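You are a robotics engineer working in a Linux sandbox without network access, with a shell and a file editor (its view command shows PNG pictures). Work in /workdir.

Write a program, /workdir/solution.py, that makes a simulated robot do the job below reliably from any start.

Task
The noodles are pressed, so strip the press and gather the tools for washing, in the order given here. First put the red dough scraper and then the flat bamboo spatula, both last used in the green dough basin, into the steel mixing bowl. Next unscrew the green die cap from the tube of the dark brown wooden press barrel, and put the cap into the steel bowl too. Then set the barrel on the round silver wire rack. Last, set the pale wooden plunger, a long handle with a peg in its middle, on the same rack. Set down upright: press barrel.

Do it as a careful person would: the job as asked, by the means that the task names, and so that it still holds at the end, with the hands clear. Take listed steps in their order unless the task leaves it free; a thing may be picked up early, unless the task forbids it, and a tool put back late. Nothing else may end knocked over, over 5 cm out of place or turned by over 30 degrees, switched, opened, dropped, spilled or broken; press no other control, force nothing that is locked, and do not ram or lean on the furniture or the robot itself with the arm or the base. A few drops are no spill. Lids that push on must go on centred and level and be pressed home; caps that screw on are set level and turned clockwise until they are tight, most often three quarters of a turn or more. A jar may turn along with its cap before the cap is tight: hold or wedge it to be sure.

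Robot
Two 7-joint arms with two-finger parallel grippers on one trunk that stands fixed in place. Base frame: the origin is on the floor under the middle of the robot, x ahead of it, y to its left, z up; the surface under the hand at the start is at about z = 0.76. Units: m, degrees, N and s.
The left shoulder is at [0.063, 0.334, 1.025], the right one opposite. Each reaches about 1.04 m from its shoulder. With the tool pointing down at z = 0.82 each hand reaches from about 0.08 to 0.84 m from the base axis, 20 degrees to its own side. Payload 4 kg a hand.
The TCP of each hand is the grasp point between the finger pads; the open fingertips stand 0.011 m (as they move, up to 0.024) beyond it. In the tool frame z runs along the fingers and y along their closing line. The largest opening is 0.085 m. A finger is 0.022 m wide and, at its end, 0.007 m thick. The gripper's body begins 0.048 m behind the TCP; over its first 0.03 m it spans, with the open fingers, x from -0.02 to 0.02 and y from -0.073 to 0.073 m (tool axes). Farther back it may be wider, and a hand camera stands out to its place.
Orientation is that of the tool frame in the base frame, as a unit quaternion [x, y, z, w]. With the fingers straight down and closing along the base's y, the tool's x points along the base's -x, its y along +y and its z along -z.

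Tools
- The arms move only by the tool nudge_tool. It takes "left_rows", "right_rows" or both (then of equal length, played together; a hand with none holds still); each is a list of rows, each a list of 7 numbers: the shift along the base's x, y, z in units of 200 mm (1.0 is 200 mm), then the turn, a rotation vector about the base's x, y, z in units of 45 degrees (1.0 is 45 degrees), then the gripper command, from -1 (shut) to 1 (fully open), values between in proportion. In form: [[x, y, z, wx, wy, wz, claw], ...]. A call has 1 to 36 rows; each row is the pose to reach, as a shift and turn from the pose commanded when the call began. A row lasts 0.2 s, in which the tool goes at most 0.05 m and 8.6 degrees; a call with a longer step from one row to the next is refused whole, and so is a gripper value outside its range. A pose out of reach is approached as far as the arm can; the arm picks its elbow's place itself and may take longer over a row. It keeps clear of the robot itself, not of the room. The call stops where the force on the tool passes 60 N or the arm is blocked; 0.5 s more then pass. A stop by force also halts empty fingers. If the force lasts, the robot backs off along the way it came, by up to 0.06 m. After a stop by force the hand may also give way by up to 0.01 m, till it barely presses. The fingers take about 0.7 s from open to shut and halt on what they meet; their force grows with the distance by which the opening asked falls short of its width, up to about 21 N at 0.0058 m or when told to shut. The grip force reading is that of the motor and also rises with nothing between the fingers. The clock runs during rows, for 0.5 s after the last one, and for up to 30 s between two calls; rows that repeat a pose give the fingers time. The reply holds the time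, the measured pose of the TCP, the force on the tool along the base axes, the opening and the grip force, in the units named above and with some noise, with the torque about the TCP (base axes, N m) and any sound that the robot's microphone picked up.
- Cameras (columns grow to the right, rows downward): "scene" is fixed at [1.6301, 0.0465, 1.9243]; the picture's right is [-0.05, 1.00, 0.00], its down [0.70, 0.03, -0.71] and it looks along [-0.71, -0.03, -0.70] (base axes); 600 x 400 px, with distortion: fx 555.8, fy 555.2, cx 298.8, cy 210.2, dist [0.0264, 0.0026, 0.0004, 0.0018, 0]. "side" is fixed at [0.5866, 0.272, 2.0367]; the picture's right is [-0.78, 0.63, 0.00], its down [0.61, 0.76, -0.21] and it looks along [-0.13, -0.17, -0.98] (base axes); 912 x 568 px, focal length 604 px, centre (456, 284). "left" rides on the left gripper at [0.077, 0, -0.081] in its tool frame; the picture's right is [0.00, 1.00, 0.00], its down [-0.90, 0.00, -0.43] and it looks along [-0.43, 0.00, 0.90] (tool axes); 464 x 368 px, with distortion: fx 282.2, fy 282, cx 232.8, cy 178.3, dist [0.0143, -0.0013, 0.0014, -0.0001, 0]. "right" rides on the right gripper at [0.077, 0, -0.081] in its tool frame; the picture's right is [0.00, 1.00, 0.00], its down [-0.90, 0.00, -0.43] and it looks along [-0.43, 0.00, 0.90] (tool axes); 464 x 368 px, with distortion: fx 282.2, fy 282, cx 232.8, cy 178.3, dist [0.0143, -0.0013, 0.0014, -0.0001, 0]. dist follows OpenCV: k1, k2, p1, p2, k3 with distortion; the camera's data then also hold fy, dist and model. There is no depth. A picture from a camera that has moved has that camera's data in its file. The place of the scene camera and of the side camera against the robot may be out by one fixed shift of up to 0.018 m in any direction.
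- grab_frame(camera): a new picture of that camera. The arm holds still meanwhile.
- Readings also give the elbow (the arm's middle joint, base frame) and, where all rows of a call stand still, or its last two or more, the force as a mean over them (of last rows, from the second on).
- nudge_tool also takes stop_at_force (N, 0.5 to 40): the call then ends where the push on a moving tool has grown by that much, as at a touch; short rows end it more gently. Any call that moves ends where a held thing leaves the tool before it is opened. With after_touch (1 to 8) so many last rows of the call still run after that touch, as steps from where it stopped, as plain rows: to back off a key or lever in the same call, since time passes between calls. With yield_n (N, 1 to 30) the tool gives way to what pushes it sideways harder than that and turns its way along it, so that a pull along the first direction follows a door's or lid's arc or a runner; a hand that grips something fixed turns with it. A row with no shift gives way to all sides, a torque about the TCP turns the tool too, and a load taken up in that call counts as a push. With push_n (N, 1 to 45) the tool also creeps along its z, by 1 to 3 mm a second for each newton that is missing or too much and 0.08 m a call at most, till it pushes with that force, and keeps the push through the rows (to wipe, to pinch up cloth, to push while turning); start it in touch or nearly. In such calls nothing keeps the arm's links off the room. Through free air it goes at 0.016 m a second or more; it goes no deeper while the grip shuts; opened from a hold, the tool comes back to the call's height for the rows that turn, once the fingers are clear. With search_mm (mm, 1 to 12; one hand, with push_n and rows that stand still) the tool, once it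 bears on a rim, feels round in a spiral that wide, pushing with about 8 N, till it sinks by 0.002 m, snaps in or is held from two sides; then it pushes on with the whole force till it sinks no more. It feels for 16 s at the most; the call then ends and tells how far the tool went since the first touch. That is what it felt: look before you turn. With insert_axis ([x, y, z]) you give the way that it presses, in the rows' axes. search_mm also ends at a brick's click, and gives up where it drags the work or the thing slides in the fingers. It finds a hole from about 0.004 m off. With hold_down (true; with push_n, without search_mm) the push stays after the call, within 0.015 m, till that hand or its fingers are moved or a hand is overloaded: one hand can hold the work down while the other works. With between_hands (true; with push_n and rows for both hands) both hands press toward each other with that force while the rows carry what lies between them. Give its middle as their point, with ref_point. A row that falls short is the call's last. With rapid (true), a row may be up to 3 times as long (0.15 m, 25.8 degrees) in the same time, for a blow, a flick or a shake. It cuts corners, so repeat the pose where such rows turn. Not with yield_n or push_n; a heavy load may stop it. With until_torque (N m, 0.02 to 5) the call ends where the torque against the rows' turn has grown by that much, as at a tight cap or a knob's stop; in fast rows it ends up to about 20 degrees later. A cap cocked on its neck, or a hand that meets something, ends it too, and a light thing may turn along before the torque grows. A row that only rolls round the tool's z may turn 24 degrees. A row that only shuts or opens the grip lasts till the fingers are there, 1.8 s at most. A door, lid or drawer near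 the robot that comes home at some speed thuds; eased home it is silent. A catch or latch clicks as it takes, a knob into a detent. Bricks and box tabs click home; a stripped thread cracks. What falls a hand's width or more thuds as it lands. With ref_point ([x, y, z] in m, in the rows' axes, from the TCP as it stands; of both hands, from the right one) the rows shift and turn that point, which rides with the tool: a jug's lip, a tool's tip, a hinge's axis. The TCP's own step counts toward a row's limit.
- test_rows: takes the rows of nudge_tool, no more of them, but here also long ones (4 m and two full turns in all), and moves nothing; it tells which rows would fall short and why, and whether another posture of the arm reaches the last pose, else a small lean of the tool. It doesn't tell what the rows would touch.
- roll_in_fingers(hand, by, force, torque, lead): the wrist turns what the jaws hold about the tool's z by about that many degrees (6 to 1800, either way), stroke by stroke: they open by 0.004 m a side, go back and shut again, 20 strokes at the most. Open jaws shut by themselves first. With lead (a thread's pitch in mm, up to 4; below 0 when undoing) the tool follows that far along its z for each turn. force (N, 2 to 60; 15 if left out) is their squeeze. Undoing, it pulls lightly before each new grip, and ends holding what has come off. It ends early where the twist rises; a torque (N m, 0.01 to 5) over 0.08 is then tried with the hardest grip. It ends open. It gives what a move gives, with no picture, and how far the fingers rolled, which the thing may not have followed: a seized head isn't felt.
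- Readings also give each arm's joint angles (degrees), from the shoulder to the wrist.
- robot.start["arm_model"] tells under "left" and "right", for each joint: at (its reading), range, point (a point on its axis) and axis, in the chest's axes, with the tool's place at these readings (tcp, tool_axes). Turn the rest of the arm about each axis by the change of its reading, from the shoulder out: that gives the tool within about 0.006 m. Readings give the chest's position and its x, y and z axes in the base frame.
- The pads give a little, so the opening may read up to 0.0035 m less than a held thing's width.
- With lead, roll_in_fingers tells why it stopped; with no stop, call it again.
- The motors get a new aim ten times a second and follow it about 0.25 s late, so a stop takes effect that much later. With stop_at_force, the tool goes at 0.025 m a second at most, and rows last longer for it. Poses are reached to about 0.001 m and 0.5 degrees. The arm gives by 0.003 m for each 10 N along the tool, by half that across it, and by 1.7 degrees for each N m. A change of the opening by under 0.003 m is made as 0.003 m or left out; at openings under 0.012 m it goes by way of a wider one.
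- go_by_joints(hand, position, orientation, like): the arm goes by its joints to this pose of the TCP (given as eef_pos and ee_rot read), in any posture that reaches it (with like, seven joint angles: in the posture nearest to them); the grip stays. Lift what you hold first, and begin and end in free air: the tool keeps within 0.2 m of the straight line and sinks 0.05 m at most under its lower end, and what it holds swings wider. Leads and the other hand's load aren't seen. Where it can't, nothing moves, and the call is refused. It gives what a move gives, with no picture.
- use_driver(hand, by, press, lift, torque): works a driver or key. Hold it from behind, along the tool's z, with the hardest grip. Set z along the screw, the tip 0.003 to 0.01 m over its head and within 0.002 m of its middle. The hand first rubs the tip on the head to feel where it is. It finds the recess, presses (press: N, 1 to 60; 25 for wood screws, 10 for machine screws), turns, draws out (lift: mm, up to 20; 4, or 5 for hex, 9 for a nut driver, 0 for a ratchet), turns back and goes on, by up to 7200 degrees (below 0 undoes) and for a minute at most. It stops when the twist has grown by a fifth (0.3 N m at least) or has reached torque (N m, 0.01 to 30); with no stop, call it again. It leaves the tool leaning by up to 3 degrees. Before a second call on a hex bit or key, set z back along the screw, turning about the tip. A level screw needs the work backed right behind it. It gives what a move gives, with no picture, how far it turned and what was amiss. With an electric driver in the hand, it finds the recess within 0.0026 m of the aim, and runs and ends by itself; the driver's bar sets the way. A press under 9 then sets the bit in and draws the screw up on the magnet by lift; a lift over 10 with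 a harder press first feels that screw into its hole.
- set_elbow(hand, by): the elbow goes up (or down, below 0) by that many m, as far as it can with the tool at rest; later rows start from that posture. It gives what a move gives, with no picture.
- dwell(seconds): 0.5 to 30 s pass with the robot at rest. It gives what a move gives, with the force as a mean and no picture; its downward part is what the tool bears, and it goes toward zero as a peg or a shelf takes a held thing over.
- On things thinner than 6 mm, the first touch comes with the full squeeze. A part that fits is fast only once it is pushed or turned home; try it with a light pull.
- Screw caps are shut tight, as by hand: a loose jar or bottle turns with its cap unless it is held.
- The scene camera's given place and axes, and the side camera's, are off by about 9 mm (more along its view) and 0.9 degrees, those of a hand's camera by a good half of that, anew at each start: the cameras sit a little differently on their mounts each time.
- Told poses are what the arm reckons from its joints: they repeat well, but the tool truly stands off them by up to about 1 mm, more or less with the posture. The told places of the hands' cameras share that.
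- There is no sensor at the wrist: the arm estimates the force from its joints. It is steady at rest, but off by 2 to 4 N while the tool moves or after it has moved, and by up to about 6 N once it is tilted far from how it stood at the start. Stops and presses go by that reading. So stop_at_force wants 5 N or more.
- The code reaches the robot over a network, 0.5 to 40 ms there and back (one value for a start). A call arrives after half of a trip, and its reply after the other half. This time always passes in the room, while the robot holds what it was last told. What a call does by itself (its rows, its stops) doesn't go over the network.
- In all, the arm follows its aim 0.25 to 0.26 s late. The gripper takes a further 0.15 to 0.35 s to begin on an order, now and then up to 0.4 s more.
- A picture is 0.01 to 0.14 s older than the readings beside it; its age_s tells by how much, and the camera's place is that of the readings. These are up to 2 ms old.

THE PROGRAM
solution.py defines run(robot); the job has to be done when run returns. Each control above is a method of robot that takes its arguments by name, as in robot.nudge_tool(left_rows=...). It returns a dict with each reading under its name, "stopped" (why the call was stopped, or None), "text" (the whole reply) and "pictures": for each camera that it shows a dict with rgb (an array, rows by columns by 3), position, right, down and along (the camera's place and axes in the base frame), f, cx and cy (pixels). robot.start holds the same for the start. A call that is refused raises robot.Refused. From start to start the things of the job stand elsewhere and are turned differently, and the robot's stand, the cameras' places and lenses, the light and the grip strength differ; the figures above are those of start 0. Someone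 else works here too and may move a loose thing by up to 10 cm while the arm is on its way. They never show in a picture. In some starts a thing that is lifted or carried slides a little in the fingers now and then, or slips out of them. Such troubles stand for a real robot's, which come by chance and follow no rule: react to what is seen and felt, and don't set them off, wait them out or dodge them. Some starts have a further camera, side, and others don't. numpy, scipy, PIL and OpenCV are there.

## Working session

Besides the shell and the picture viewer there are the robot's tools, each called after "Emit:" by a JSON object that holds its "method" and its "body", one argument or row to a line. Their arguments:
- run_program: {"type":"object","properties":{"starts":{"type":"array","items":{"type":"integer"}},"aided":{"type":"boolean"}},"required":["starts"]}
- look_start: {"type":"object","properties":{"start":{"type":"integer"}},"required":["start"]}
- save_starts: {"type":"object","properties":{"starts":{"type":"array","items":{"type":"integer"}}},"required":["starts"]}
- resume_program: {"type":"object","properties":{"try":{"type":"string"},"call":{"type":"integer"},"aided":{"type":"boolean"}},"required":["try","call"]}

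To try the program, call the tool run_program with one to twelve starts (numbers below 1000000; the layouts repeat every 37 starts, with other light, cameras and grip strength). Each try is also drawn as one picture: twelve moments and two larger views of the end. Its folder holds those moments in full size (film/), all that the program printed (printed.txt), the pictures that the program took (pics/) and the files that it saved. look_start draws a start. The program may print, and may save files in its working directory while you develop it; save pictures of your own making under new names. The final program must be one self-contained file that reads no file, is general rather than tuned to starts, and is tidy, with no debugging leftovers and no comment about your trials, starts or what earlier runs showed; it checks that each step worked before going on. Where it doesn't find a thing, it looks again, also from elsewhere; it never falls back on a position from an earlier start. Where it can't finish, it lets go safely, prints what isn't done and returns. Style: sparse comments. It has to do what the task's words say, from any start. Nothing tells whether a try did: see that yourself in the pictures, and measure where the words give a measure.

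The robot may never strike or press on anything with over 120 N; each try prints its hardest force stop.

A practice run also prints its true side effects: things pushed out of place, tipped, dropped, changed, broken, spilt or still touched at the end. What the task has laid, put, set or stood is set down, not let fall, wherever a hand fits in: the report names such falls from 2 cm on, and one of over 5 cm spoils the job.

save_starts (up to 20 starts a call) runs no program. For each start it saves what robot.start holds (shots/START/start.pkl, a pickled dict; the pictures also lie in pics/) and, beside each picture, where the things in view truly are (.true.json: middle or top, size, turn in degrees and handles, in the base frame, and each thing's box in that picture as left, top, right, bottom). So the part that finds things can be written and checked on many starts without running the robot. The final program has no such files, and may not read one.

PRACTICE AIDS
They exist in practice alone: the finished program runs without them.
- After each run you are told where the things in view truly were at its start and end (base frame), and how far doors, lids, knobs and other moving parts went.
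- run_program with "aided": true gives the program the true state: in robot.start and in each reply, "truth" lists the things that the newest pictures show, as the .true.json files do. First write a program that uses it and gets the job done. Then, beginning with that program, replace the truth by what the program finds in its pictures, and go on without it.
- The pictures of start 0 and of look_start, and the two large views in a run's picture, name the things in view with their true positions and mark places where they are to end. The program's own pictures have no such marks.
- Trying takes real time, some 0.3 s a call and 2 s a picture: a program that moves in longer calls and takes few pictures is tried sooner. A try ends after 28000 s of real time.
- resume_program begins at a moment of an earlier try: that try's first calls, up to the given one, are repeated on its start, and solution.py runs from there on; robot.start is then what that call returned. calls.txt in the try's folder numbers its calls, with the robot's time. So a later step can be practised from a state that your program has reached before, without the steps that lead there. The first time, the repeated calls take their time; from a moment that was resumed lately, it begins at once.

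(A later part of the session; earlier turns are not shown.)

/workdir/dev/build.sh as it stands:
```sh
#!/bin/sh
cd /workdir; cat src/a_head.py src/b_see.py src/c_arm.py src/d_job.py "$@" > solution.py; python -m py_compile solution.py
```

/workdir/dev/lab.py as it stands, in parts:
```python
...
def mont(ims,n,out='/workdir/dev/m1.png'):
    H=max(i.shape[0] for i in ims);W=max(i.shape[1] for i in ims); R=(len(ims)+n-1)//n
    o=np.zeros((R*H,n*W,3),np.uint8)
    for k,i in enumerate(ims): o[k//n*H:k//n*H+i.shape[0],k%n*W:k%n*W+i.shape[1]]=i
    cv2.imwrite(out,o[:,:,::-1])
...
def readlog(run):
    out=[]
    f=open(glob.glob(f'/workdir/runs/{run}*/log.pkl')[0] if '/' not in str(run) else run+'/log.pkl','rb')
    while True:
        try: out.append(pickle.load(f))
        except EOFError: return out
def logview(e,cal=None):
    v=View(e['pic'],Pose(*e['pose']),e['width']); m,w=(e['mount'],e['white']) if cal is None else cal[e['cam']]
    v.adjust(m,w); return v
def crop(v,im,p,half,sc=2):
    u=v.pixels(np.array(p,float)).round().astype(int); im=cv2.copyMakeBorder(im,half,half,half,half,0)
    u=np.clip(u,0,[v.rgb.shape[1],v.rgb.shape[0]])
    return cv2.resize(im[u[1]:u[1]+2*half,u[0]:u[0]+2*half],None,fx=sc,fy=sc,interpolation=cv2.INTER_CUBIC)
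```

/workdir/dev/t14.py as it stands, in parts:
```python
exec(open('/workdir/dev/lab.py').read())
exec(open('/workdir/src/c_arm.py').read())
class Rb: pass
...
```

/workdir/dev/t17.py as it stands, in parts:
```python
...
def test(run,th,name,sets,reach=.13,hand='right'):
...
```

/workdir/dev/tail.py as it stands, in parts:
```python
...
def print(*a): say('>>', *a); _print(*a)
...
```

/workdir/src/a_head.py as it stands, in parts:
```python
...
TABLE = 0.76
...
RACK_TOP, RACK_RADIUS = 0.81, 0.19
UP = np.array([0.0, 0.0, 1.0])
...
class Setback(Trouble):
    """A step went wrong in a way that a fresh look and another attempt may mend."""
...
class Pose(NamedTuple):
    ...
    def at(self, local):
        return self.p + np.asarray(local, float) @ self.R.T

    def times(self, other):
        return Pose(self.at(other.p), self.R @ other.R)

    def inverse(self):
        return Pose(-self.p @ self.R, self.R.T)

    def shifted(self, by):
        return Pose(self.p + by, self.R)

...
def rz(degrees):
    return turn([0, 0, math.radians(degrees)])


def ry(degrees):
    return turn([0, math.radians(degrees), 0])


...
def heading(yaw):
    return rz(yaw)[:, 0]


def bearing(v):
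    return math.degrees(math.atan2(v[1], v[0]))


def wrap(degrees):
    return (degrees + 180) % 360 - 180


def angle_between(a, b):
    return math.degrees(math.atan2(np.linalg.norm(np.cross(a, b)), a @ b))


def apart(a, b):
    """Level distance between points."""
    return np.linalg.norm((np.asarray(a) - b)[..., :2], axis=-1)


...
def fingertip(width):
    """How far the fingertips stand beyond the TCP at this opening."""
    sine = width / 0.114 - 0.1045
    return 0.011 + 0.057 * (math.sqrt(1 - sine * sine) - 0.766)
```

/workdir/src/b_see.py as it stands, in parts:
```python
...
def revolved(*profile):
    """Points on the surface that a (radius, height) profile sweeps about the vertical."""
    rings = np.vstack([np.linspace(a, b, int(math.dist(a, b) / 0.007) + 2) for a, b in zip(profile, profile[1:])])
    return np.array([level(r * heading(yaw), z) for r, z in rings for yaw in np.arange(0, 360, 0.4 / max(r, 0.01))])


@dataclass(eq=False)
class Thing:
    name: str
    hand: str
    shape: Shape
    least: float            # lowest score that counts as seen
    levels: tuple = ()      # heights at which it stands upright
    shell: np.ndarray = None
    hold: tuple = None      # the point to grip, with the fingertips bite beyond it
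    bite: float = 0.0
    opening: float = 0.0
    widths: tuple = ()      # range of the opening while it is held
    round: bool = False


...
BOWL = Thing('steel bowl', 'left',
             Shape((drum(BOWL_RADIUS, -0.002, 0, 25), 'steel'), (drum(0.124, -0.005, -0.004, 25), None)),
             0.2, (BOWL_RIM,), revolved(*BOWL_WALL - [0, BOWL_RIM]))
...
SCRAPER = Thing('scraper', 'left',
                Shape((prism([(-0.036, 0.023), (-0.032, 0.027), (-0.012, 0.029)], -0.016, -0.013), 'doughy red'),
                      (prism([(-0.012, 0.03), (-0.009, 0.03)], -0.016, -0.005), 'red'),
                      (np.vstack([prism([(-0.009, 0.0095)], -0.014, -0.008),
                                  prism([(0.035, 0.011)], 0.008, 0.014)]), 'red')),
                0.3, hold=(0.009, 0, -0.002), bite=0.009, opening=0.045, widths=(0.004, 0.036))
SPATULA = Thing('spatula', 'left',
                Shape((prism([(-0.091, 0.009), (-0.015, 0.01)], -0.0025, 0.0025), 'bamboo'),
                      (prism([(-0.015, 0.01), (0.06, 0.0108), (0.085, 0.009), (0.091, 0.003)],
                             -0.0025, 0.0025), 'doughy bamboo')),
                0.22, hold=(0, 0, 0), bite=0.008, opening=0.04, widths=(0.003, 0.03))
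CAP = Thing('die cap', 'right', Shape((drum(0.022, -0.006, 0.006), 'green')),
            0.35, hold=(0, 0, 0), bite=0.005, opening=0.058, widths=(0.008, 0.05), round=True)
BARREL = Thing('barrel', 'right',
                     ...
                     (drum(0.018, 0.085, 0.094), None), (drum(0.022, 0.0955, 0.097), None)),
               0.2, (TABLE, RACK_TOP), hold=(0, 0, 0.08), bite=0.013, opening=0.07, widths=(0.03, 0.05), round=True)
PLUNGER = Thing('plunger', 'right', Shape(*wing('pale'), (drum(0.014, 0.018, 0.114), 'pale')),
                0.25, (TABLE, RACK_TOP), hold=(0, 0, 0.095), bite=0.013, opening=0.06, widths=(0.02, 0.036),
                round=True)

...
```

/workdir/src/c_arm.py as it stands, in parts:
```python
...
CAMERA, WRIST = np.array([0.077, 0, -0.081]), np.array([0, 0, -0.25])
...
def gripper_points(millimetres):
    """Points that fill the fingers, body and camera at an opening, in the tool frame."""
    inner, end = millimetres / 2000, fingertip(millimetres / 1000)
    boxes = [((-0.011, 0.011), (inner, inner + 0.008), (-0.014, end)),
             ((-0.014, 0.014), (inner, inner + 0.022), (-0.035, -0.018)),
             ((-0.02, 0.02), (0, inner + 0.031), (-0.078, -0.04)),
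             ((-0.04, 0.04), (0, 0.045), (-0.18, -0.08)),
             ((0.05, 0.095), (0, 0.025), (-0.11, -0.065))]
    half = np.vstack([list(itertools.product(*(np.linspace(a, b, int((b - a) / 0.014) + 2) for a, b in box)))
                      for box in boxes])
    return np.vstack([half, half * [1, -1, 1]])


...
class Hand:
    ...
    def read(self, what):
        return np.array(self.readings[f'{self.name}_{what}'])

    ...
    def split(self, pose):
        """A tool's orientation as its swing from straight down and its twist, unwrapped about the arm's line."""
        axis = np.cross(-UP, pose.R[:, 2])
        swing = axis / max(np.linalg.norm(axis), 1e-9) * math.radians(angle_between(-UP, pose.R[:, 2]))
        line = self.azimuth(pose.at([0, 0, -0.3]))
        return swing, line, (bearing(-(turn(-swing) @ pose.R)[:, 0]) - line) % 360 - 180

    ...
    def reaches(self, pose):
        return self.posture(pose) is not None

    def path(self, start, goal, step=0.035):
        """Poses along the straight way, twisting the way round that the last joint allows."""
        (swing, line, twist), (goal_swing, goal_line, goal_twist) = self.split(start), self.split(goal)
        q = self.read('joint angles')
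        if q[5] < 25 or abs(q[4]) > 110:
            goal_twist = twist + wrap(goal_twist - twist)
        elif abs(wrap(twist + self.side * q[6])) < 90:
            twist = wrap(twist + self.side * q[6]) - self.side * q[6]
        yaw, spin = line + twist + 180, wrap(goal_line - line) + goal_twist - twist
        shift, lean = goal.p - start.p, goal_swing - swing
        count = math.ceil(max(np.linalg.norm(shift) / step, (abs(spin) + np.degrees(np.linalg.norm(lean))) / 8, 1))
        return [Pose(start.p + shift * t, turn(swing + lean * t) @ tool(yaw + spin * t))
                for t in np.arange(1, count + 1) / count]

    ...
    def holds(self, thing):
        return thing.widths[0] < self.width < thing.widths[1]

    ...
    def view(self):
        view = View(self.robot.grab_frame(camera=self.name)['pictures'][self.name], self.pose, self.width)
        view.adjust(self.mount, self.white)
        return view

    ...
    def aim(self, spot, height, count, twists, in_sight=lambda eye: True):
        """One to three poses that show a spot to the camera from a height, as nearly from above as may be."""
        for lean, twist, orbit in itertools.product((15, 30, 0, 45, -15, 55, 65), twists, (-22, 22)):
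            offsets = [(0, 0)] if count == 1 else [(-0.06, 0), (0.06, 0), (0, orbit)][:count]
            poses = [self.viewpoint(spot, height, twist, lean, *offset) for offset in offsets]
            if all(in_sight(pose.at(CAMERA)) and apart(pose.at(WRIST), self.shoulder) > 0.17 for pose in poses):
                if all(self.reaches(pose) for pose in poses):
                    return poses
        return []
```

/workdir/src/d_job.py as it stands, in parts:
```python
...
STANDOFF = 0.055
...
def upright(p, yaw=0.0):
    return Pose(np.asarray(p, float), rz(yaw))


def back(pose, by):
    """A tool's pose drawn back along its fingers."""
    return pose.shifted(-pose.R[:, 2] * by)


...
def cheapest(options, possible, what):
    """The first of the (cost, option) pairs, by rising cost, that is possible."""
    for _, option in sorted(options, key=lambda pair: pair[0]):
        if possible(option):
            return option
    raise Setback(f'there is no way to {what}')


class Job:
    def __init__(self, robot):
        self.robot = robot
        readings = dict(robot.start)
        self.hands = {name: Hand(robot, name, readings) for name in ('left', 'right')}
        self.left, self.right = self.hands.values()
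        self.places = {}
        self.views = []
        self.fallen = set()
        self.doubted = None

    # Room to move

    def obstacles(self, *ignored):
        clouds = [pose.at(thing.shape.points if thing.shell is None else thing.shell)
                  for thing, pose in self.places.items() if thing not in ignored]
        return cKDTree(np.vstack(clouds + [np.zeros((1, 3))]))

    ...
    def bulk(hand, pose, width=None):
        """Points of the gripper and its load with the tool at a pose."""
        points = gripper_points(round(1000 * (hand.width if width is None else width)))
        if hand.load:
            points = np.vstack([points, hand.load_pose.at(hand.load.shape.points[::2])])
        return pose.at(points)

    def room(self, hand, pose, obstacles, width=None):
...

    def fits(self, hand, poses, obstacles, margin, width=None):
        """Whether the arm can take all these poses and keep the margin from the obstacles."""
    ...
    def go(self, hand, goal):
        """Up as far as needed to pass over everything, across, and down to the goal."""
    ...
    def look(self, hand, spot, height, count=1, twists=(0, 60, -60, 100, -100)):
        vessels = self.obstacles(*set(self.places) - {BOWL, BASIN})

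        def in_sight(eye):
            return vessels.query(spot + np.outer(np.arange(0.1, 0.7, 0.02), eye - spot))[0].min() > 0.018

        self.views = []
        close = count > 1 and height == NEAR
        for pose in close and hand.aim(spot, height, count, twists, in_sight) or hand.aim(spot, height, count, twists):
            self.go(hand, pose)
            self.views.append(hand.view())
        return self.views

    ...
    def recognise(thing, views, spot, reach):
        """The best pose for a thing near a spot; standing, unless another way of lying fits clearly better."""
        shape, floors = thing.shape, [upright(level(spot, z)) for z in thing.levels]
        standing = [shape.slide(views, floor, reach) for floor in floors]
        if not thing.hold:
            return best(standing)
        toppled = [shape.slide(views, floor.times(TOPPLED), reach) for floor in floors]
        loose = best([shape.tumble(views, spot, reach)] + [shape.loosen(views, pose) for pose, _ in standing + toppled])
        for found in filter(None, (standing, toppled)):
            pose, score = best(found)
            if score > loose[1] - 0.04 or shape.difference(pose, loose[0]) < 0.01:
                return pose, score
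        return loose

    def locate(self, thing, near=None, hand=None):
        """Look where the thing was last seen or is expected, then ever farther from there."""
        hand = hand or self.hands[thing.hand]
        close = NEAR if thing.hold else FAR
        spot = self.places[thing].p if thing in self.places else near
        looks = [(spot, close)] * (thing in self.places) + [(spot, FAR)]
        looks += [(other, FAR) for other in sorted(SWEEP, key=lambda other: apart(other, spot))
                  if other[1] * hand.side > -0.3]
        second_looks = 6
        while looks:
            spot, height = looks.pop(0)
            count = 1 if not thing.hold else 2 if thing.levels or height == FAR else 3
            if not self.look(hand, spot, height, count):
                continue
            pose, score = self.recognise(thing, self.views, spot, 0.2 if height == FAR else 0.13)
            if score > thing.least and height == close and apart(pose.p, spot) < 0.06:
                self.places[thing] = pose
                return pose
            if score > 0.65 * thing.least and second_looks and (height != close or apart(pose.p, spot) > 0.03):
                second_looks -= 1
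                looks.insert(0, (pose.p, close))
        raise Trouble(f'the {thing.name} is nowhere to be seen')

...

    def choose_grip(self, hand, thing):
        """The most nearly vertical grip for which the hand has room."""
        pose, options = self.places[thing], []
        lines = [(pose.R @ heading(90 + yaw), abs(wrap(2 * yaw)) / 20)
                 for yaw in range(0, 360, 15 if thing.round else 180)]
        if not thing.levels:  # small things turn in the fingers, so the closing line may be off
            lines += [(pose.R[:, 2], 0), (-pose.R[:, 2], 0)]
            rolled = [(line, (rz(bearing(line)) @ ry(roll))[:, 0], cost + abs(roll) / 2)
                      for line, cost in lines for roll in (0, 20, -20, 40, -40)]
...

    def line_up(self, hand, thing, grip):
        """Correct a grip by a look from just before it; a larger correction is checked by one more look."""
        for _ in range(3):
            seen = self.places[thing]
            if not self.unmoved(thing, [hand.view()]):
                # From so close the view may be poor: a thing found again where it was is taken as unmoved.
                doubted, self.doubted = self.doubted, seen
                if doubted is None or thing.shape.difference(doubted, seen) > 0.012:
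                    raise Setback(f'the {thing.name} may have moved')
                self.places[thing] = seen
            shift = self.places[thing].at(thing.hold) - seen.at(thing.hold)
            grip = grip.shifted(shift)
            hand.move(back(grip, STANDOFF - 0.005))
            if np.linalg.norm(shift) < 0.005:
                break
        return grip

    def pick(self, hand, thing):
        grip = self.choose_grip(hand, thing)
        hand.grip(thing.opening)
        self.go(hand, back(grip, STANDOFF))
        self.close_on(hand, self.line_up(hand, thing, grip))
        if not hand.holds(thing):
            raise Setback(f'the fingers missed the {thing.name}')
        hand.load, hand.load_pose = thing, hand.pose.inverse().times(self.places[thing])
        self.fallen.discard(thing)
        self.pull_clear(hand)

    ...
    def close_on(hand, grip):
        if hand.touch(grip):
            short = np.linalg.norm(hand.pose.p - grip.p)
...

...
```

View /workdir/dev/m1.png

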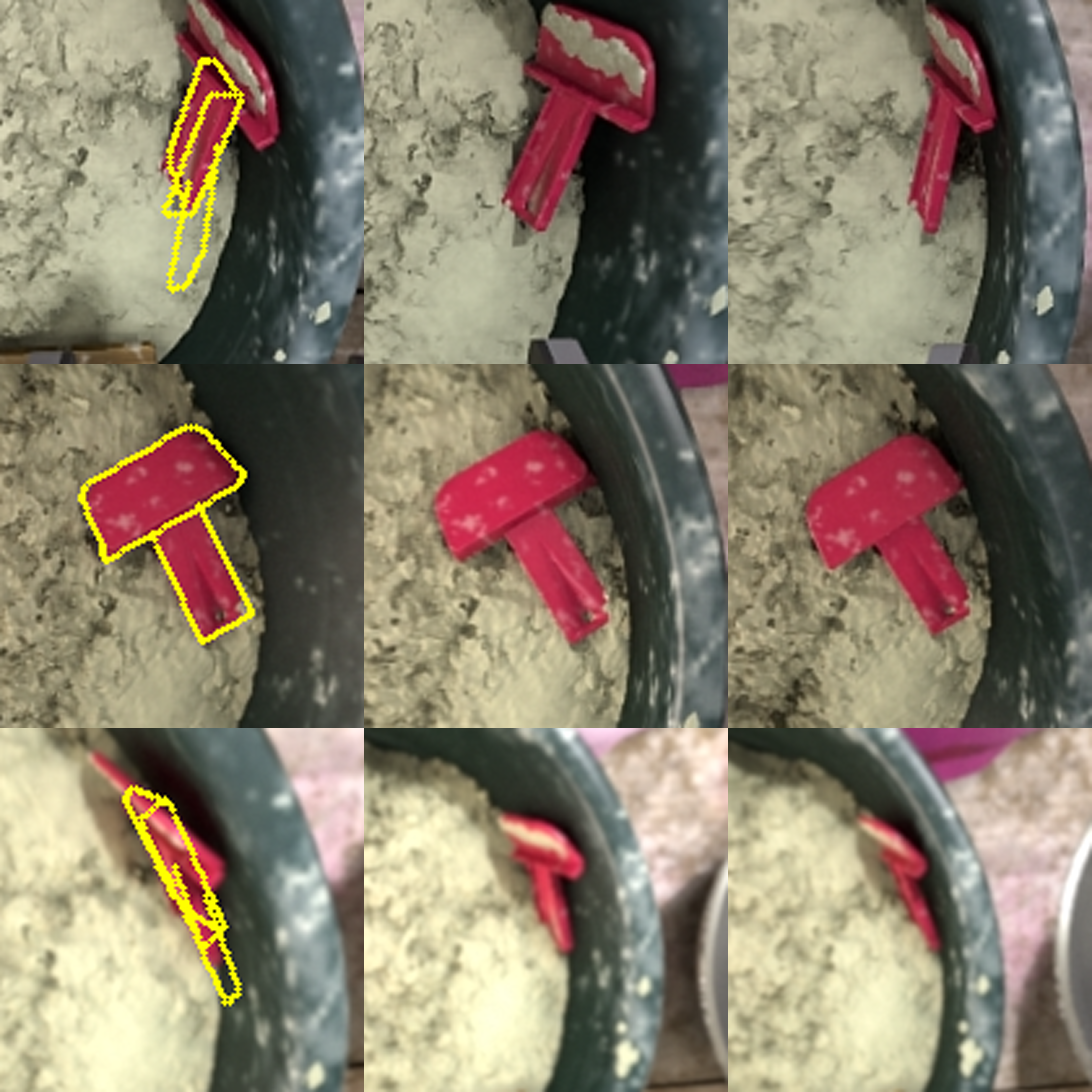

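```bash
cd /workdir; echo == 22; grep -n -B7 -A3 "missed the barrel" runs/014_start22/debug.txt | cut -c1-170; echo == 23;  grep -A12 "DROP spatula" runs/014_start23/debug.txt | cut -c1-230; echo == 25;  grep -A16 "DROP spatula" runs/014_start25/debug.txt | cut -c1-230; grep -B8 -A2 "met something" runs/014_start25/debug.txt | cut -c1-200; echo == 9; grep -A8 "DROP die" runs/014_start9/debug.txt | cut -c1-200; echo == 15; grep -A12 "DROP die" runs/014_start15/debug.txt | cut -c1-200
```

```text
== 22
38-[165 288s]   touch z 0.7900 goal 0.7957 F [-1.1 -1.3 -0.1] w 0.0440
39-[174 298s] see die cap q 0.80 at [0.436 0.136 0.769] yaw -115 tilt 18 | err [ 0 -1 -1]
40-[176 304s] see rack q 0.48 at [ 0.627 -0.5    0.81 ] yaw 36 tilt 0 | err [-1 -1  0]
41-[180 308s] see barrel q 0.59 at [ 0.579 -0.179  0.76 ] yaw 174 tilt 0 | err [-2 -1  0] yaw 0
42-[184 315s]   check barrel q 0.49 diff 2  err [-1 -1  0] yaw 0
43-[185 316s] ~ moved barrel [0.582, -0.178, 0.807] 174.0 -> [0.678, -0.17, 0.807] 174.0 0
44-[187 321s]   shut right z 0.8501 slant 0 w 0.0000 [ 28  43  20  83 -16  57 -10] off [ 95. -19.  44.]
45:[187 321s] >> Trying again: the fingers missed the barrel
46-[192 327s] see rack q 0.45 at [ 0.627 -0.501  0.81 ] yaw 36 tilt 0 | err [-1 -2  0]
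47-[197 334s] see barrel q 0.40 at [ 0.677 -0.173  0.76 ] yaw 174 tilt 0 | err [-1 -3  0] yaw -0
48-[202 341s] see barrel q 0.58 at [ 0.676 -0.172  0.76 ] yaw 174 tilt 0 | err [-2 -2  0] yaw -0
--
51-[213 360s] !! DROP barrel row 2 tcp [ 0.629 -0.372  0.93 ]
52-[214 361s] >> Trying again: the barrel slipped out
53-[221 367s] see barrel q 0.56 at [ 0.65  -0.278  0.799] yaw 167 tilt 129 | err [ -9 -60 -47] yaw 0 tilt 48
54-[225 373s] see barrel q 0.55 at [ 0.648 -0.284  0.778] yaw -13 tilt 4 | err [ -5 -27   8] yaw 0 tilt 48
55-[229 379s]   check barrel q 0.44 diff 6  err [ -7 -32   8] yaw -1 tilt 48
56-[231 380s]   check barrel q 0.41 diff 4  err [ -9 -31   8] yaw -0 tilt 48
57-[234 386s]   shut right z 0.8692 slant 4 w 0.0000 [ 17  47  22  70 -14  66  -9] off [  2. -37.  50.]
58:[234 386s] >> Trying again: the fingers missed the barrel
59-[239 391s] see rack q 0.47 at [ 0.628 -0.501  0.81 ] yaw 6 tilt 0 | err [ 0 -2  0]
60-[243 395s] see barrel q 0.63 at [ 0.644 -0.292  0.79 ] yaw -12 tilt 51 | err [ 0 -2  3] yaw 1 tilt 48
61-[247 404s]   check barrel q 0.53 diff 4  err [1 1 3] yaw -0 tilt 48
== 23
[79 132s] !! DROP spatula row 5 tcp [0.348 0.233 0.966]
[80 134s] >> Trying again: the spatula slipped out
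[84 140s] !! short left [0.18  0.164 1.016] -> [0.173 0.161 1.018] miss [ 7.  3. -2.] 2.2 deg [  96.    9.   -3.  121.   28.   86. -148.] ["left hand out of reach, approached as far as the arm can: row 1 (row 1: the arm would meet
[84 140s] >> Trying again: the left hand fell short
[86 142s] !! short left [0.18  0.164 1.016] -> [0.173 0.161 1.018] miss [ 7.  3. -2.] 2.3 deg [  96.    9.   -3.  121.   28.   86. -148.] ["left hand out of reach, approached as far as the arm can: row 1 (row 1: the arm would meet
[86 142s] >> Trying again: the left hand fell short
[88 143s] !! short left [0.18  0.164 1.016] -> [0.173 0.161 1.018] miss [ 7.  3. -2.] 2.3 deg [  96.    9.   -3.  121.   28.   86. -148.] ["left hand out of reach, approached as far as the arm can: row 1 (row 1: the arm would meet
[88 143s] >> Trying again: the left hand fell short
[90 145s] !! short left [0.18  0.164 1.016] -> [0.173 0.161 1.018] miss [ 7.  3. -2.] 2.3 deg [  96.    9.   -3.  121.   28.   86. -148.] ["left hand out of reach, approached as far as the arm can: row 1 (row 1: the arm would meet
[90 145s] >> Trying again: the left hand fell short
[92 146s] !! short left [0.18  0.164 1.016] -> [0.173 0.161 1.018] miss [ 7.  3. -2.] 2.3 deg [  96.    9.   -3.  121.   28.   86. -148.] ["left hand out of reach, approached as far as the arm can: row 1 (row 1: the arm would meet
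[92 146s] >> Trying again: the left hand fell short
[94 148s] !! short left [0.18  0.164 1.016] -> [0.173 0.161 1.018] miss [ 7.  3. -2.] 2.3 deg [  96.    9.   -3.  121.   28.   86. -148.] ["left hand out of reach, approached as far as the arm can: row 1 (row 1: the arm would meet
== 25
[106 157s] !! DROP spatula row 11 tcp [0.469 0.268 0.987]
[107 158s] >> Trying again: the spatula slipped out
[114 164s] see spatula q 0.18 at [0.448 0.337 0.769] yaw -12 tilt 84 | err [-28  -2   7] yaw -1
[120 169s] see spatula q 0.11 at [0.519 0.276 0.882] yaw 160 tilt 103 | err [ 43 -63 120] yaw -9
[124 173s] see spatula q 0.22 at [0.363 0.202 0.843] yaw -92 tilt 78 | err [-113 -137   81] yaw -81
[125 176s] !! short left [0.411 0.217 1.182] -> [0.154 0.123 1.02 ] miss [52. 19. 32.] 12.2 deg [-24. -43. -78. 115.   5.  72. -81.] ["left hand out of reach, approached as far as the arm can: row 10 (row 10: the arm would meet th
[127 176s] >> Trying again: it found no way there; nothing moved
[133 184s] see spatula q 0.22 at [0.476 0.34  0.759] yaw -11 tilt 12 | err [ 0  1 -3] yaw 0
[139 190s] see spatula q 0.13 at [0.585 0.367 0.804] yaw -156 tilt 63 | err [109  28  42] yaw 35
[143 194s] see spatula q 0.19 at [0.383 0.239 0.915] yaw -98 tilt 76 | err [ -93 -100  153] yaw -87
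[149 198s] see spatula q 0.18 at [0.361 0.198 0.854] yaw -88 tilt 103 | err [-115 -141   92] yaw -77
[150 202s] !! short left [0.379 0.24  1.043] -> [0.096 0.083 1.026] miss [93. 51.  5.] 29.0 deg [  54.   15.  -51.  114.   34.   95. -136.] ["left hand out of reach, approached as far as the arm can: row 11 (row 11: the arm would 
[152 203s] >> Trying again: it found no way there; nothing moved
[158 210s] see spatula q 0.21 at [0.476 0.34  0.76 ] yaw -12 tilt 14 | err [ 0  1 -2] yaw -1
[164 216s] see spatula q 0.13 at [0.585 0.366 0.801] yaw -157 tilt 61 | err [109  27  39] yaw 34
[168 219s] see spatula q 0.21 at [0.368 0.235 0.845] yaw -90 tilt 77 | err [-108 -104   83] yaw -79
[174 226s] see spatula q 0.18 at [0.348 0.174 0.76 ] yaw 89 tilt 83 | err [-128 -165   -2] yaw -80
[416 552s] ~ moved cap [0.591, -0.144, 0.851] -178.0 -> [0.591, -0.145, 0.859] -169.0 0
[424 579s] !! heard: thud
[426 582s] !! DROP die cap row 3 tcp [0.503 0.037 0.985]
[427 583s] >> Trying again: the die cap slipped out
[436 593s] see die cap q 0.79 at [ 0.531 -0.028  0.765] yaw 133 tilt 139 | err [ 0  0 -1]
[443 603s] see die cap q 0.83 at [ 0.531 -0.028  0.767] yaw 24 tilt 20 | err [0 0 1]
[447 612s]   check die cap q 0.70 diff 2  err [-1  0  1]
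[451 618s]   touch z 0.8011 goal 0.7854 F [-3.3 -0.8  1.9] w 0.0581
[451 618s] >> Trying again: the fingers met something on their way in
[459 627s] see die cap q 0.83 at [ 0.53  -0.028  0.767] yaw 23 tilt 9 | err [-1  0  1]
[463 636s]   check die cap q 0.73 diff 3  err [-1  0  1]
[467 642s] ~ moved scraper [0.512, 0.157, 0.773] 88.0 -> [0.51, 0.162, 0.773] 88.0 32
[467 642s] ~ moved bowl [0.489, 0.15, 0.822] -89.0 -> [0.488, 0.155, 0.822] -89.0 0
[467 642s]   touch z 0.7980 goal 0.7858 F [-1.1 -1.8 -1.2] w 0.0581
[467 642s] >> Trying again: the fingers met something on their way in
[475 652s] see die cap q 0.83 at [ 0.53  -0.029  0.767] yaw -156 tilt 22 | err [-1 -1  1]
[479 659s]   check die cap q 0.75 diff 7  err [-1  0  1]
== 9
[165 297s] !! DROP die cap row 10 tcp [0.358 0.157 1.   ]
[166 299s] >> Trying again: the die cap slipped out
[173 308s] see die cap q 0.69 at [0.368 0.136 0.778] yaw -108 tilt 14 | err [2 1 2] tilt 16
[177 317s]   check die cap q 0.45 diff 1  err [1 2 2] tilt 16
[180 323s]   shut right z 0.7957 slant 15 w 0.0440 [ 29  65 -49  67  32  71 106] off [ 1. -1. 21.]
[186 336s]   touch z 0.8010 goal 0.8000 F [-0.4  0.5  2.5] w 0.0440
[187 338s] ~ moved cap [0.358, 0.156, 0.78] 115.0 -> [0.356, 0.154, 0.77] 118.0 0
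[195 346s] see die cap q 0.77 at [0.359 0.155 0.771] yaw 43 tilt 18 | err [3 1 1]
[197 352s] see rack q 0.50 at [ 0.425 -0.482  0.81 ] yaw 0 tilt 0 | err [ 1 -1  0]
== 15
[263 398s] !! DROP die cap row 8 tcp [0.31  0.089 0.999]
[264 400s] >> Trying again: the die cap slipped out
[271 407s] see die cap q 0.09 at [0.353 0.079 0.797] yaw -60 tilt 99 | err [  3 -49  27] tilt 180
[275 411s] see die cap q 0.12 at [0.191 0.236 0.793] yaw -98 tilt 114 | err [-159  108   23] tilt 180
[279 414s] see die cap q 0.13 at [0.35  0.066 0.801] yaw -91 tilt 96 | err [  0 -62  31] tilt 180
[283 419s] see die cap q 0.07 at [0.355 0.076 0.876] yaw -89 tilt 99 | err [  5 -52 106] tilt 180
[287 424s] see die cap q 0.09 at [ 0.45  -0.452  0.782] yaw 85 tilt 85 | err [ 100 -580   12] tilt 180
[291 431s] see die cap q 0.06 at [ 0.806 -0.053  0.82 ] yaw 96 tilt 118 | err [ 456 -181   50] tilt 180
[295 437s] see die cap q 0.08 at [0.797 0.363 0.802] yaw 117 tilt 54 | err [447 235  32] tilt 180
[299 442s] see die cap q 0.13 at [ 0.724 -0.074  0.767] yaw -162 tilt 92 | err [ 374 -202   -3] tilt 180
[303 447s] see die cap q 0.11 at [ 0.572 -0.325  0.757] yaw 106 tilt 95 | err [ 222 -453  -13] tilt 180
[308 455s] see die cap q 0.11 at [ 1.097 -0.196  0.768] yaw 68 tilt 47 | err [ 747 -324   -2] tilt 180
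[313 462s] see die cap q 0.10 at [0.81  0.371 0.779] yaw -18 tilt 111 | err [460 243   9] tilt 180
```

```bash
cd /workdir; grep -h "would meet" runs/014_start23/debug.txt | head -1 | cut -c150-420; grep "moved basin" runs/014_start25/debug.txt; for r in runs/01[34]_*; do grep -A5 -E "DROP (barrel|plunger)" $r/debug.txt | grep -E "see (barrel|plunger)" | grep -E " 0\.81 *\]" | cut -c1-100 | sed "s#^#$r #"; done; cat > dev/t20.py <<'E'
__name__='x'
exec(open('/workdir/dev/t17.py').read())
by={e['n']:e for e in readlog('runs/014_start15')}
ims=[]
for n in [n for n in by if 264<n<284]:
    e=by[n]; v=logview(e); ims.append(crop(v,v.rgb,e['truth']['die cap']['centre'],60,2.2)); print(n,(v.eye-e['truth']['die cap']['centre']).round(2))
mont(ims,5)
by={e['n']:e for e in readlog('runs/014_start25')}
for n,z in ((447,.8011),(463,.798),(479,.786)):
    P=Pose(*by[n]['pose']); P=P.shifted(P.R[:,2]*(z-P.p[2])/P.R[2,2])
    bowl=upright([.489,.15,.885]).at(BOWL.shell); g=gripper_points(58)
    d,i=cKDTree(bowl).query(P.at(g)); k=d.argmin(); print(n,P.p,'slant',angle_between(P.R[:,2],-UP),'yaw',P.yaw,d[k],g[k],P.inverse().at(bowl[i[k]]), 'lowest',P.at(g)[:,2].min())
E
python dev/t20.py; grep -A8 "^\[479" runs/014_start25/debug.txt | cut -c1-150
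```

```text
 out of reach, approached as far as the arm can: row 1 (row 1: the arm would meet the robot's body; short by 0.008 m and 2.0 degrees)"]
[225 289s] ~ moved basin [0.5, 0.493, 0.835] -90.0 -> [0.494, 0.497, 0.835] -94.0 0
runs/013_start7 [191 336s] see barrel q 0.51 at [ 0.486 -0.297  0.81 ] yaw 166 tilt 0 | err [ 3 -1  0] yaw -0
runs/013_start7 [195 343s] see barrel q 0.56 at [ 0.486 -0.297  0.81 ] yaw 166 tilt 0 | err [ 3 -1  0] yaw 0
runs/014_start25 [524 723s] see barrel q 0.47 at [ 0.618 -0.261  0.81 ] yaw -178 tilt 0 | err [0 1 0] yaw 1
runs/014_start25 [528 729s] see barrel q 0.51 at [ 0.619 -0.262  0.81 ] yaw -179 tilt 0 | err [1 0 0] yaw 0
runs/014_start6 [343 493s] see barrel q 0.50 at [ 0.564 -0.397  0.81 ] yaw 152 tilt 0 | err [ 2 -1  0] yaw -0
runs/014_start6 [347 499s] see barrel q 0.62 at [ 0.564 -0.397  0.81 ] yaw 152 tilt 0 | err [ 2 -1  0] yaw -0
runs/014_start9 [220 384s] see barrel q 0.44 at [ 0.471 -0.338  0.81 ] yaw 163 tilt 0 | err [ 4 -1  0] yaw 0
runs/014_start9 [224 390s] see barrel q 0.58 at [ 0.467 -0.336  0.81 ] yaw 163 tilt 0 | err [0 1 0] yaw 0
267 [-0.09 -0.01  0.36]
269 [ 0.01 -0.07  0.36]
271 [0.02 0.07 0.33]
273 [-0.09 -0.    0.51]
275 [ 0.01 -0.07  0.51]
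277 [ 0.01 -0.08  0.51]
279 [ 0.09 -0.17  0.51]
281 [-0.07  0.04  0.51]
283 [ 0.03 -0.02  0.51]
447 [ 0.531 -0.028  0.801] slant 0.25628727352442343 yaw -94.13405145130685 0.006586765150418263 [-0.04   0.045 -0.08 ] [-0.045  0.043 -0.084] lowest 0.7815339324735723
463 [ 0.53  -0.028  0.798] slant 0.11455887622223472 yaw -96.97070465817447 0.005814505730140552 [-0.04   0.045 -0.08 ] [-0.044  0.048 -0.081] lowest 0.7784621224720264
479 [ 0.53  -0.029  0.786] slant 0.2562924015347657 yaw -50.56668188381 0.004187953876803619 [-0.04  -0.045 -0.092] [-0.043 -0.043 -0.093] lowest 0.7663868475392048
[479 659s]   check die cap q 0.75 diff 7  err [-1  0  1]
[482 665s]   shut right z 0.7850 slant 0 w 0.0440 [ 30  50  -5  81   5  50 -87] off [ 1.  0. 19.]
[489 678s] ~ moved scraper [0.51, 0.162, 0.773] 88.0 -> [0.511, 0.156, 0.779] 87.0 0
[489 678s]   touch z 0.7919 goal 0.7991 F [-1.6 -1.9  0.1] w 0.0440
[499 687s] see die cap q 0.77 at [0.464 0.131 0.777] yaw 42 tilt 22 | err [-1  0  5] tilt 4
[501 693s] see rack q 0.49 at [ 0.672 -0.427  0.81 ] yaw 32 tilt 0 | err [ 1 -1  0]
[505 697s] see barrel q 0.58 at [ 0.589 -0.144  0.76 ] yaw -178 tilt 0 | err [-2  0  0] yaw -0
[509 704s]   check barrel q 0.50 diff 3  err [0 0 0] yaw 0
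[512 710s]   shut right z 0.8505 slant 0 w 0.0381 [  8  46 -20  77  16  60 -29] off [-0.  0. 43.]
```

View /workdir/dev/m1.png

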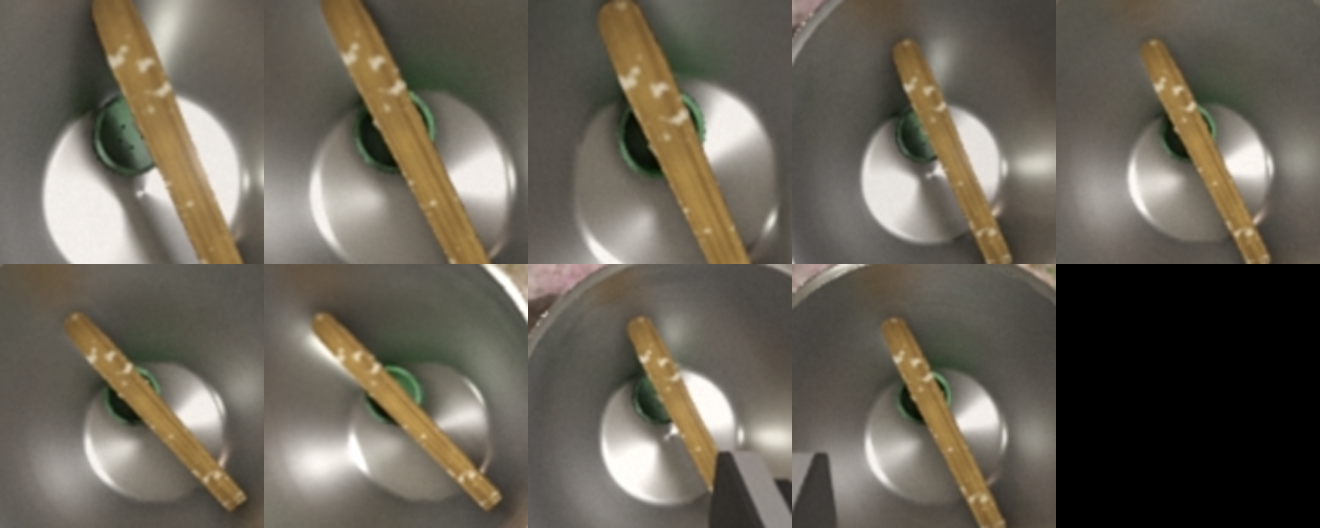

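```bash
cd /workdir; cp -r src dev/src_014; python - <<'E'
s=open('src/b_see.py').read()
s=s.replace('''@dataclass(eq=False)
class Thing:''','''def across(point, *axes, cost=0):
    """Grips (cost, point, closing line) along some of a thing's own axes."""
    return [(cost, point, sign * np.eye(3)['xyz'.index(axis)]) for axis in axes for sign in (1, -1)]


def around(point):
    """Grips on a round part, best with the fingers on either side of the thing's x axis."""
    return [(abs(wrap(2 * yaw)) / 20, point, heading(90 + yaw)) for yaw in range(0, 360, 15)]


@dataclass(eq=False)
class Thing:''')
s=s.replace('''    hold: tuple = None      # the point to grip, with the fingertips bite beyond it
    bite: float = 0.0
''','''    grips: list = None
    bite: float = 0.0       # how far the fingertips go beyond a grip's point
''').replace("    round: bool = False\n","")
s=s.replace("0.3, hold=(0.009, 0, -0.002), bite=0.009, opening=0.045, widths=(0.004, 0.036))",
"""0.3, bite=0.009, opening=0.045, widths=(0.004, 0.036),
                grips=(across((0.009, 0, -0.002), 'y', 'z') + across((0.026, 0, 0.006), 'y', 'z', cost=20)
                       + across((-0.022, 0.024, -0.013), 'x', cost=20)
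                       + across((-0.022, -0.024, -0.013), 'x', cost=20)))""")
s=s.replace("0.22, hold=(0, 0, 0), bite=0.008, opening=0.04, widths=(0.003, 0.03))",
"""0.22, bite=0.008, opening=0.04, widths=(0.003, 0.03),
                grips=[grip for x in (0, -0.04, 0.04, -0.075, 0.075)
                       for grip in across((x, 0, 0), 'y', 'z', cost=600 * abs(x))])""")
s=s.replace("0.35, hold=(0, 0, 0), bite=0.005, opening=0.058, widths=(0.008, 0.05), round=True)",
"0.35, bite=0.005, opening=0.058, widths=(0.008, 0.05), grips=around((0, 0, 0)) + across((0, 0, 0), 'z'))")
s=s.replace("0.2, (TABLE, RACK_TOP), hold=(0, 0, 0.08), bite=0.013, opening=0.07, widths=(0.03, 0.05), round=True)",
"0.2, (TABLE, RACK_TOP), bite=0.013, opening=0.07, widths=(0.03, 0.05), grips=around((0, 0, 0.08)))")
s=s.replace("""0.25, (TABLE, RACK_TOP), hold=(0, 0, 0.095), bite=0.013, opening=0.06, widths=(0.02, 0.036),
                round=True)""","0.25, (TABLE, RACK_TOP), bite=0.013, opening=0.06, widths=(0.02, 0.036), grips=around((0, 0, 0.095)))")
open('src/b_see.py','w').write(s)

s=open('src/c_arm.py').read()
s=s.replace("""             ((-0.04, 0.04), (0, 0.045), (-0.18, -0.08)),
""","").replace("    return np.vstack([half, half * [1, -1, 1]])","    return np.vstack([half, half * [1, -1, 1], revolved((0, -0.08), (0.056, -0.08), (0.056, -0.18))[::3]])")
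s=s.replace("""            if all(in_sight(pose.at(CAMERA)) and apart(pose.at(WRIST), self.shoulder) > 0.17 for pose in poses):
                if all(self.reaches(pose) for pose in poses):
                    return poses
""","""            if all(in_sight(pose.at(CAMERA)) and not self.cramped(pose) and self.reaches(pose) for pose in poses):
                return poses
""")
s=s.replace("""    def path(self, start, goal, step=0.035):""","""    def cramped(self, pose):
        wrist, camera = pose.at([WRIST, CAMERA])
        return apart(wrist, self.shoulder) < 0.17 or apart([wrist, camera, pose.p], np.zeros(3)).min() < 0.26

    def path(self, start, goal, step=0.035):""")
open('src/c_arm.py','w').write(s)

s=open('src/d_job.py').read()
s=s.replace("if not thing.hold:","if not thing.grips:").replace("NEAR if thing.hold else","NEAR if thing.grips else").replace("1 if not thing.hold else","1 if not thing.grips else")
s=s.replace("""            self.go(hand, pose)
            self.views.append(hand.view())""","""            with contextlib.suppress(FellShort, self.robot.Refused):
                self.go(hand, pose)
            self.views.append(hand.view())""")
old=s[s.index("    def choose_grip(self, hand, thing):"):s.index("    def line_up(")]
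new='''    def grips(self, hand, thing):
        """The tool's poses that take hold of a thing without meeting the table, with their costs."""
        pose = self.places[thing]
        for cost, point, line in thing.grips:
            ideal = pose.R @ line
            rolls = (0, 20, -20, 40, -40)  # small things turn in the fingers, so the closing line may be off
            for line in [ideal] if thing.levels else [(rz(bearing(ideal)) @ ry(roll))[:, 0] for roll in rolls]:
                if abs(line[2]) > 0.72 or angle_between(line, ideal) > 46:
                    continue
                down = line * line[2] - UP
                down /= np.linalg.norm(down)
                for lean in (0, 15, -15, 30, -30, 42, -42, 54, -54, 66, 76, 85):
                    R = np.c_[np.cross(line, down), line, down] @ ry(lean)
                    grip = back(Pose(pose.at(point), R), fingertip(0.03) - thing.bite)
                    sunk = max(TABLE + 0.001 - self.bulk(hand, grip, 0.03)[:, 2].min(), 0)
                    if sunk <= -0.012 * R[2, 2]:
                        yield cost + angle_between(line, ideal) / 5, back(grip, sunk / -R[2, 2])

    def choose_grip(self, hand, thing):
        """The most nearly vertical grip for which the hand has room; one that has missed comes late."""
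        options, others, everything = [], self.obstacles(thing), self.obstacles()
        for cost, grip in self.grips(hand, thing):
            slant = angle_between(grip.R[:, 2], -UP)
            askew = angle_between(grip.R[:, 2], -self.places[thing].R[:, 2]) if thing.levels else 0
            awkward = abs(hand.split(grip)[2]) / 30 + 30 * max(-grip.R[2, 0], 0)  # much twist, camera low
            tight = 1500 * max(0.015 - self.room(hand, grip, others, thing.opening), 0)
            missed = sum(np.linalg.norm(grip.p - old.p) < 0.012 and np.trace(grip.R.T @ old.R) > 2.7
                         for old in self.missed)
            options.append((cost + max(slant, askew) + askew / 5 + awkward + tight + 30 * missed, grip))

        def possible(grip):
            way = [grip, back(grip, STANDOFF / 2)] + [back(grip, STANDOFF).shifted(UP * z) for z in (0, 0.03, 0.07)]
            return self.fits(hand, way, everything, 0.005, thing.opening)

        return cheapest(options, possible, f'grip the {thing.name}')

'''
s=s.replace(old,new)
s=s.replace("shift = self.places[thing].at(thing.hold) - seen.at(thing.hold)","shift = self.places[thing].at(seen.inverse().at(grip.p)) - grip.p")
s=s.replace("""        self.close_on(hand, self.line_up(hand, thing, grip))
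        if not hand.holds(thing):
            raise Setback(f'the fingers missed the {thing.name}')
""","""        grip = self.line_up(hand, thing, grip)
        self.missed.append(grip)
        self.close_on(hand, grip)
        if not hand.holds(thing):
            raise Setback(f'the fingers missed the {thing.name}')
        self.missed.clear()
""")
s=s.replace("        self.doubted = None\n\n","        self.doubted = None\n        self.missed = []\n\n")
open('src/d_job.py','w').write(s)
E
sed -i 's/thing\.hold\b/thing.grips/g' dev/tail.py; grep -n "\.hold\b" src/*.py
cat > dev/t21.py <<'E'
__name__='x'
exec(open('/workdir/dev/t17.py').read())
def desc(J,th,hand='left',n=3):
    h=J.hands[hand]; P=J.places[th]; out=[]
    for k in range(n):
        t=time.time()
        try: g=J.choose_grip(h,th)
        except Setback: out.append('none'); break
        loc=P.inverse().times(g); J.missed.append(g)
        out.append('pt %s line %s slant %.0f room %.0f (%.1fs)'%((loc.at([0,0,fingertip(.03)-th.bite])*1000).round().astype(int),loc.R[:,1].round(1),angle_between(g.R[:,2],-UP),1000*J.room(h,g,J.obstacles(th),th.opening),time.time()-t))
    print('   ',' | '.join(out))
for run,ns in (('runs/013_start17',(59,61,63)),('runs/014_start17',(93,95,97)),('runs/014_start6',(59,61,63)),('runs/014_start6',(75,77,79)),('runs/014_start15',(96,98,100)),('runs/014_start15',(34,36,38))):
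    J,P=test(run,SCRAPER,'dough scraper',[ns],hand='left'); desc(J,SCRAPER)
for run in ('runs/011_start12','runs/011_start30','runs/011_start5'):
    L=readlog(run); k=[i for i,e in enumerate(L) if 'pick' in e['tag']][1]
    J,P=test(run,SPATULA,'bamboo spatula',[tuple(e['n'] for e in L[k-3:k])],hand='left'); desc(J,SPATULA,n=4)
J,P=test('runs/014_start25',SPATULA,'bamboo spatula',[(129,131,133)],hand='left'); desc(J,SPATULA)
J,P=test('runs/014_start25',CAP,'die cap',[(439,441,443)]); desc(J,CAP,'right')
E
python dev/t21.py; python dev/t17.py | cut -c1-130
```

```text
start17 scraper (59, 61, 63) q 0.58 [ 1. -1. -0.] tilt 57 58 slant 48 askew 14 cam 0.38 0.6s 0.4s
    pt [ 9  0 -2] line [-0.  1.  0.] slant 48 room 6 (0.4s) | pt [26  0  6] line [-0.  1.  0.] slant 42 room 9 (0.4s) | pt [26  0  6] line [ 0. -1. -0.] slant 40 room 8 (0.4s)
start17 scraper (93, 95, 97) q 0.44 [1. 1. 0.] tilt 68 70 no grip 0.6s 0.8s
    none
_start6 scraper (59, 61, 63) q 0.83 [-0. -1. -2.] tilt 154 154 slant 46 askew 128 cam 0.63 0.6s 0.6s
    pt [-22  24 -13] line [ 1.  -0.   0.1] slant 46 room 39 (0.6s) | pt [-22  24 -13] line [-1.  -0.   0.3] slant 48 room 36 (0.7s) | pt [-22  24 -13] line [ 1.  -0.   0.1] slant 46 room 39 (0.8s)
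_start6 scraper (75, 77, 79) q 0.83 [-1. -1. -3.] tilt 158 157 slant 36 askew 127 cam 0.47 0.6s 0.5s
    pt [-22  24 -13] line [ 0.7 -0.1  0.7] slant 36 room 30 (0.5s) | pt [-22  24 -13] line [ 1. -0.  0.] slant 46 room 37 (0.5s) | pt [-22  24 -13] line [-0.7  0.1 -0.7] slant 36 room 30 (0.6s)
start15 scraper (96, 98, 100) q 0.35 [-14.  -1.  -5.] tilt 63 83 no grip 0.6s 0.7s
    none
start15 scraper (34, 36, 38) q 0.60 [-1.  3.  2.] tilt 4 0 slant 0 askew 4 cam 0.00 0.6s 0.5s
    pt [ 9  0 -2] line [-0.  1. -0.] slant 0 room 30 (0.5s) | pt [26  0  6] line [-0.  1. -0.] slant 0 room 44 (0.5s) | pt [ 9  0 -2] line [ 0.  -0.9  0.3] slant 20 room 35 (0.6s)
start12 spatula (67, 69, 71) q 0.42 [-1.  5. -0.] tilt 7 7 slant 15 askew 19 cam 0.26 0.5s 0.6s
    pt [0 0 0] line [0.  1.  0.1] slant 15 room 19 (0.6s) | pt [0 0 0] line [-0.  -1.  -0.1] slant 15 room 14 (0.6s) | pt [0 0 0] line [-0.  -0.9 -0.5] slant 25 room 20 (0.6s) | pt [0 0 0] line [0.  0.9 0.5] slant 25 room 14 (0.6s)
start30 spatula (67, 69, 71) q 0.47 [-0. -1. -1.] tilt 2 7 slant 20 askew 22 cam -0.00 0.5s 0.6s
    pt [0 0 0] line [-0.  -0.9 -0.4] slant 20 room 20 (0.6s) | pt [0 0 0] line [0.  0.9 0.4] slant 20 room 20 (0.6s) | pt [0 0 0] line [0. 1. 0.] slant 30 room 15 (0.6s) | pt [40  0  0] line [0. 1. 0.] slant 15 room 12 (0.6s)
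_start5 spatula (67, 69, 71) q 0.44 [-2. -2. -2.] tilt 7 7 slant 0 askew 7 cam 0.00 0.5s 0.6s
    pt [0 0 0] line [0.  1.  0.1] slant 0 room 16 (0.5s) | pt [0 0 0] line [-0.  -1.  -0.1] slant 0 room 16 (0.6s) | pt [40  0  0] line [-0.  -1.  -0.1] slant 0 room 15 (0.6s) | pt [40  0  0] line [0.  1.  0.1] slant 0 room 15 (0.6s)
start25 spatula (129, 131, 133) q 0.22 [ 0.  1. -3.] tilt 5 0 no grip 0.5s 0.1s
    none
start25 die cap (439, 441, 443) q 0.84 [-0. -0.  1.] tilt 9 0 slant 15 askew 24 cam 0.26 0.8s 0.3s
    pt [-1  0  2] line [ 0.3 -1.  -0. ] slant 15 room 10 (0.3s) | pt [-2 -3  6] line [-0.2 -0.9 -0.4] slant 20 room 30 (0.3s) | pt [ 0 -3  7] line [ 0.5 -0.8 -0.3] slant 20 room 24 (0.3s)
_start7 barrel (185, 187) q 0.45 [ 1.  1. -2.] tilt 100 102 slant 31 askew 70 cam 0.49 2.7s 0.1s
_start7 barrel (193, 195) q 0.57 [ 1.  1. -2.] tilt 100 102 slant 31 askew 71 cam 0.50 2.6s 0.1s
_start3 barrel (239, 241) q 0.48 [-1.  2.  1.] tilt 100 102 slant 54 askew 47 cam 0.80 2.5s 0.1s
_start3 barrel (249, 251) q 0.53 [-1.  2.  0.] tilt 101 102 slant 54 askew 47 cam 0.80 2.6s 0.1s
_start3 barrel (253, 255) q 0.50 [-1.  2. -1.] tilt 101 102 slant 54 askew 47 cam 0.80 2.5s 0.1s
_start3 barrel (257, 259) q 0.51 [-1.  2.  0.] tilt 102 102 slant 54 askew 48 cam 0.80 2.4s 0.1s
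_start3 barrel (265, 267) q 0.51 [-1.  2.  1.] tilt 101 102 slant 54 askew 47 cam 0.81 2.5s 0.1s
start12 plunger (256, 258) q 0.45 [-6. -5. 21.] tilt 34 102 slant 27 askew 41 cam 0.24 2.1s 0.5s
start12 plunger (260, 262) q 0.47 [ 0.  2. -1.] tilt 102 102 slant 38 askew 90 cam 0.21 1.9s 0.1s
start12 plunger (272, 274) q 0.53 [ 0.  1. -3.] tilt 102 102 slant 21 askew 103 cam 0.00 1.9s 0.1s
start12 plunger (284, 286) q 0.45 [0. 2. 0.] tilt 102 102 slant 15 askew 102 cam 0.00 1.9s 0.2s
start12 plunger (288, 290) q 0.55 [ 0.  2. -1.] tilt 102 102 slant 21 askew 103 cam 0.00 2.0s 0.2s
start12 plunger (304, 306) q 0.53 [0. 2. 1.] tilt 102 102 slant 39 askew 90 cam 0.21 2.1s 0.1s
start12 plunger (320, 322) q 0.46 [-0.  2.  0.] tilt 102 102 slant 15 askew 102 cam 0.00 1.9s 0.2s
start10 die cap (209, 211, 213) q 0.12 [ 3. -8. 27.] tilt 104 180 slant 15 askew 119 cam 0.26 0.8s 0.7s
start10 die cap (215, 217) q 0.22 [ 2. -8. 19.] tilt 73 180 slant 15 askew 58 cam 0.26 0.5s 0.6s
start10 die cap (223, 225) q 0.33 [ 0. -4. 20.] tilt 127 180 slant 15 askew 142 cam 0.26 0.5s 0.7s
start10 die cap (227, 229, 231) q 0.41 [-1. -0. -4.] tilt 161 180 slant 30 askew 149 cam -0.50 0.7s 0.3s
start21 die cap (283, 285) q 0.37 [-0. -0. -1.] tilt 27 0 slant 42 askew 33 cam -0.67 0.5s 0.5s
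start21 die cap (287, 289, 291) q 0.18 [ 5. -4.  3.] tilt 111 0 slant 54 askew 161 cam 0.81 0.7s 0.5s
```

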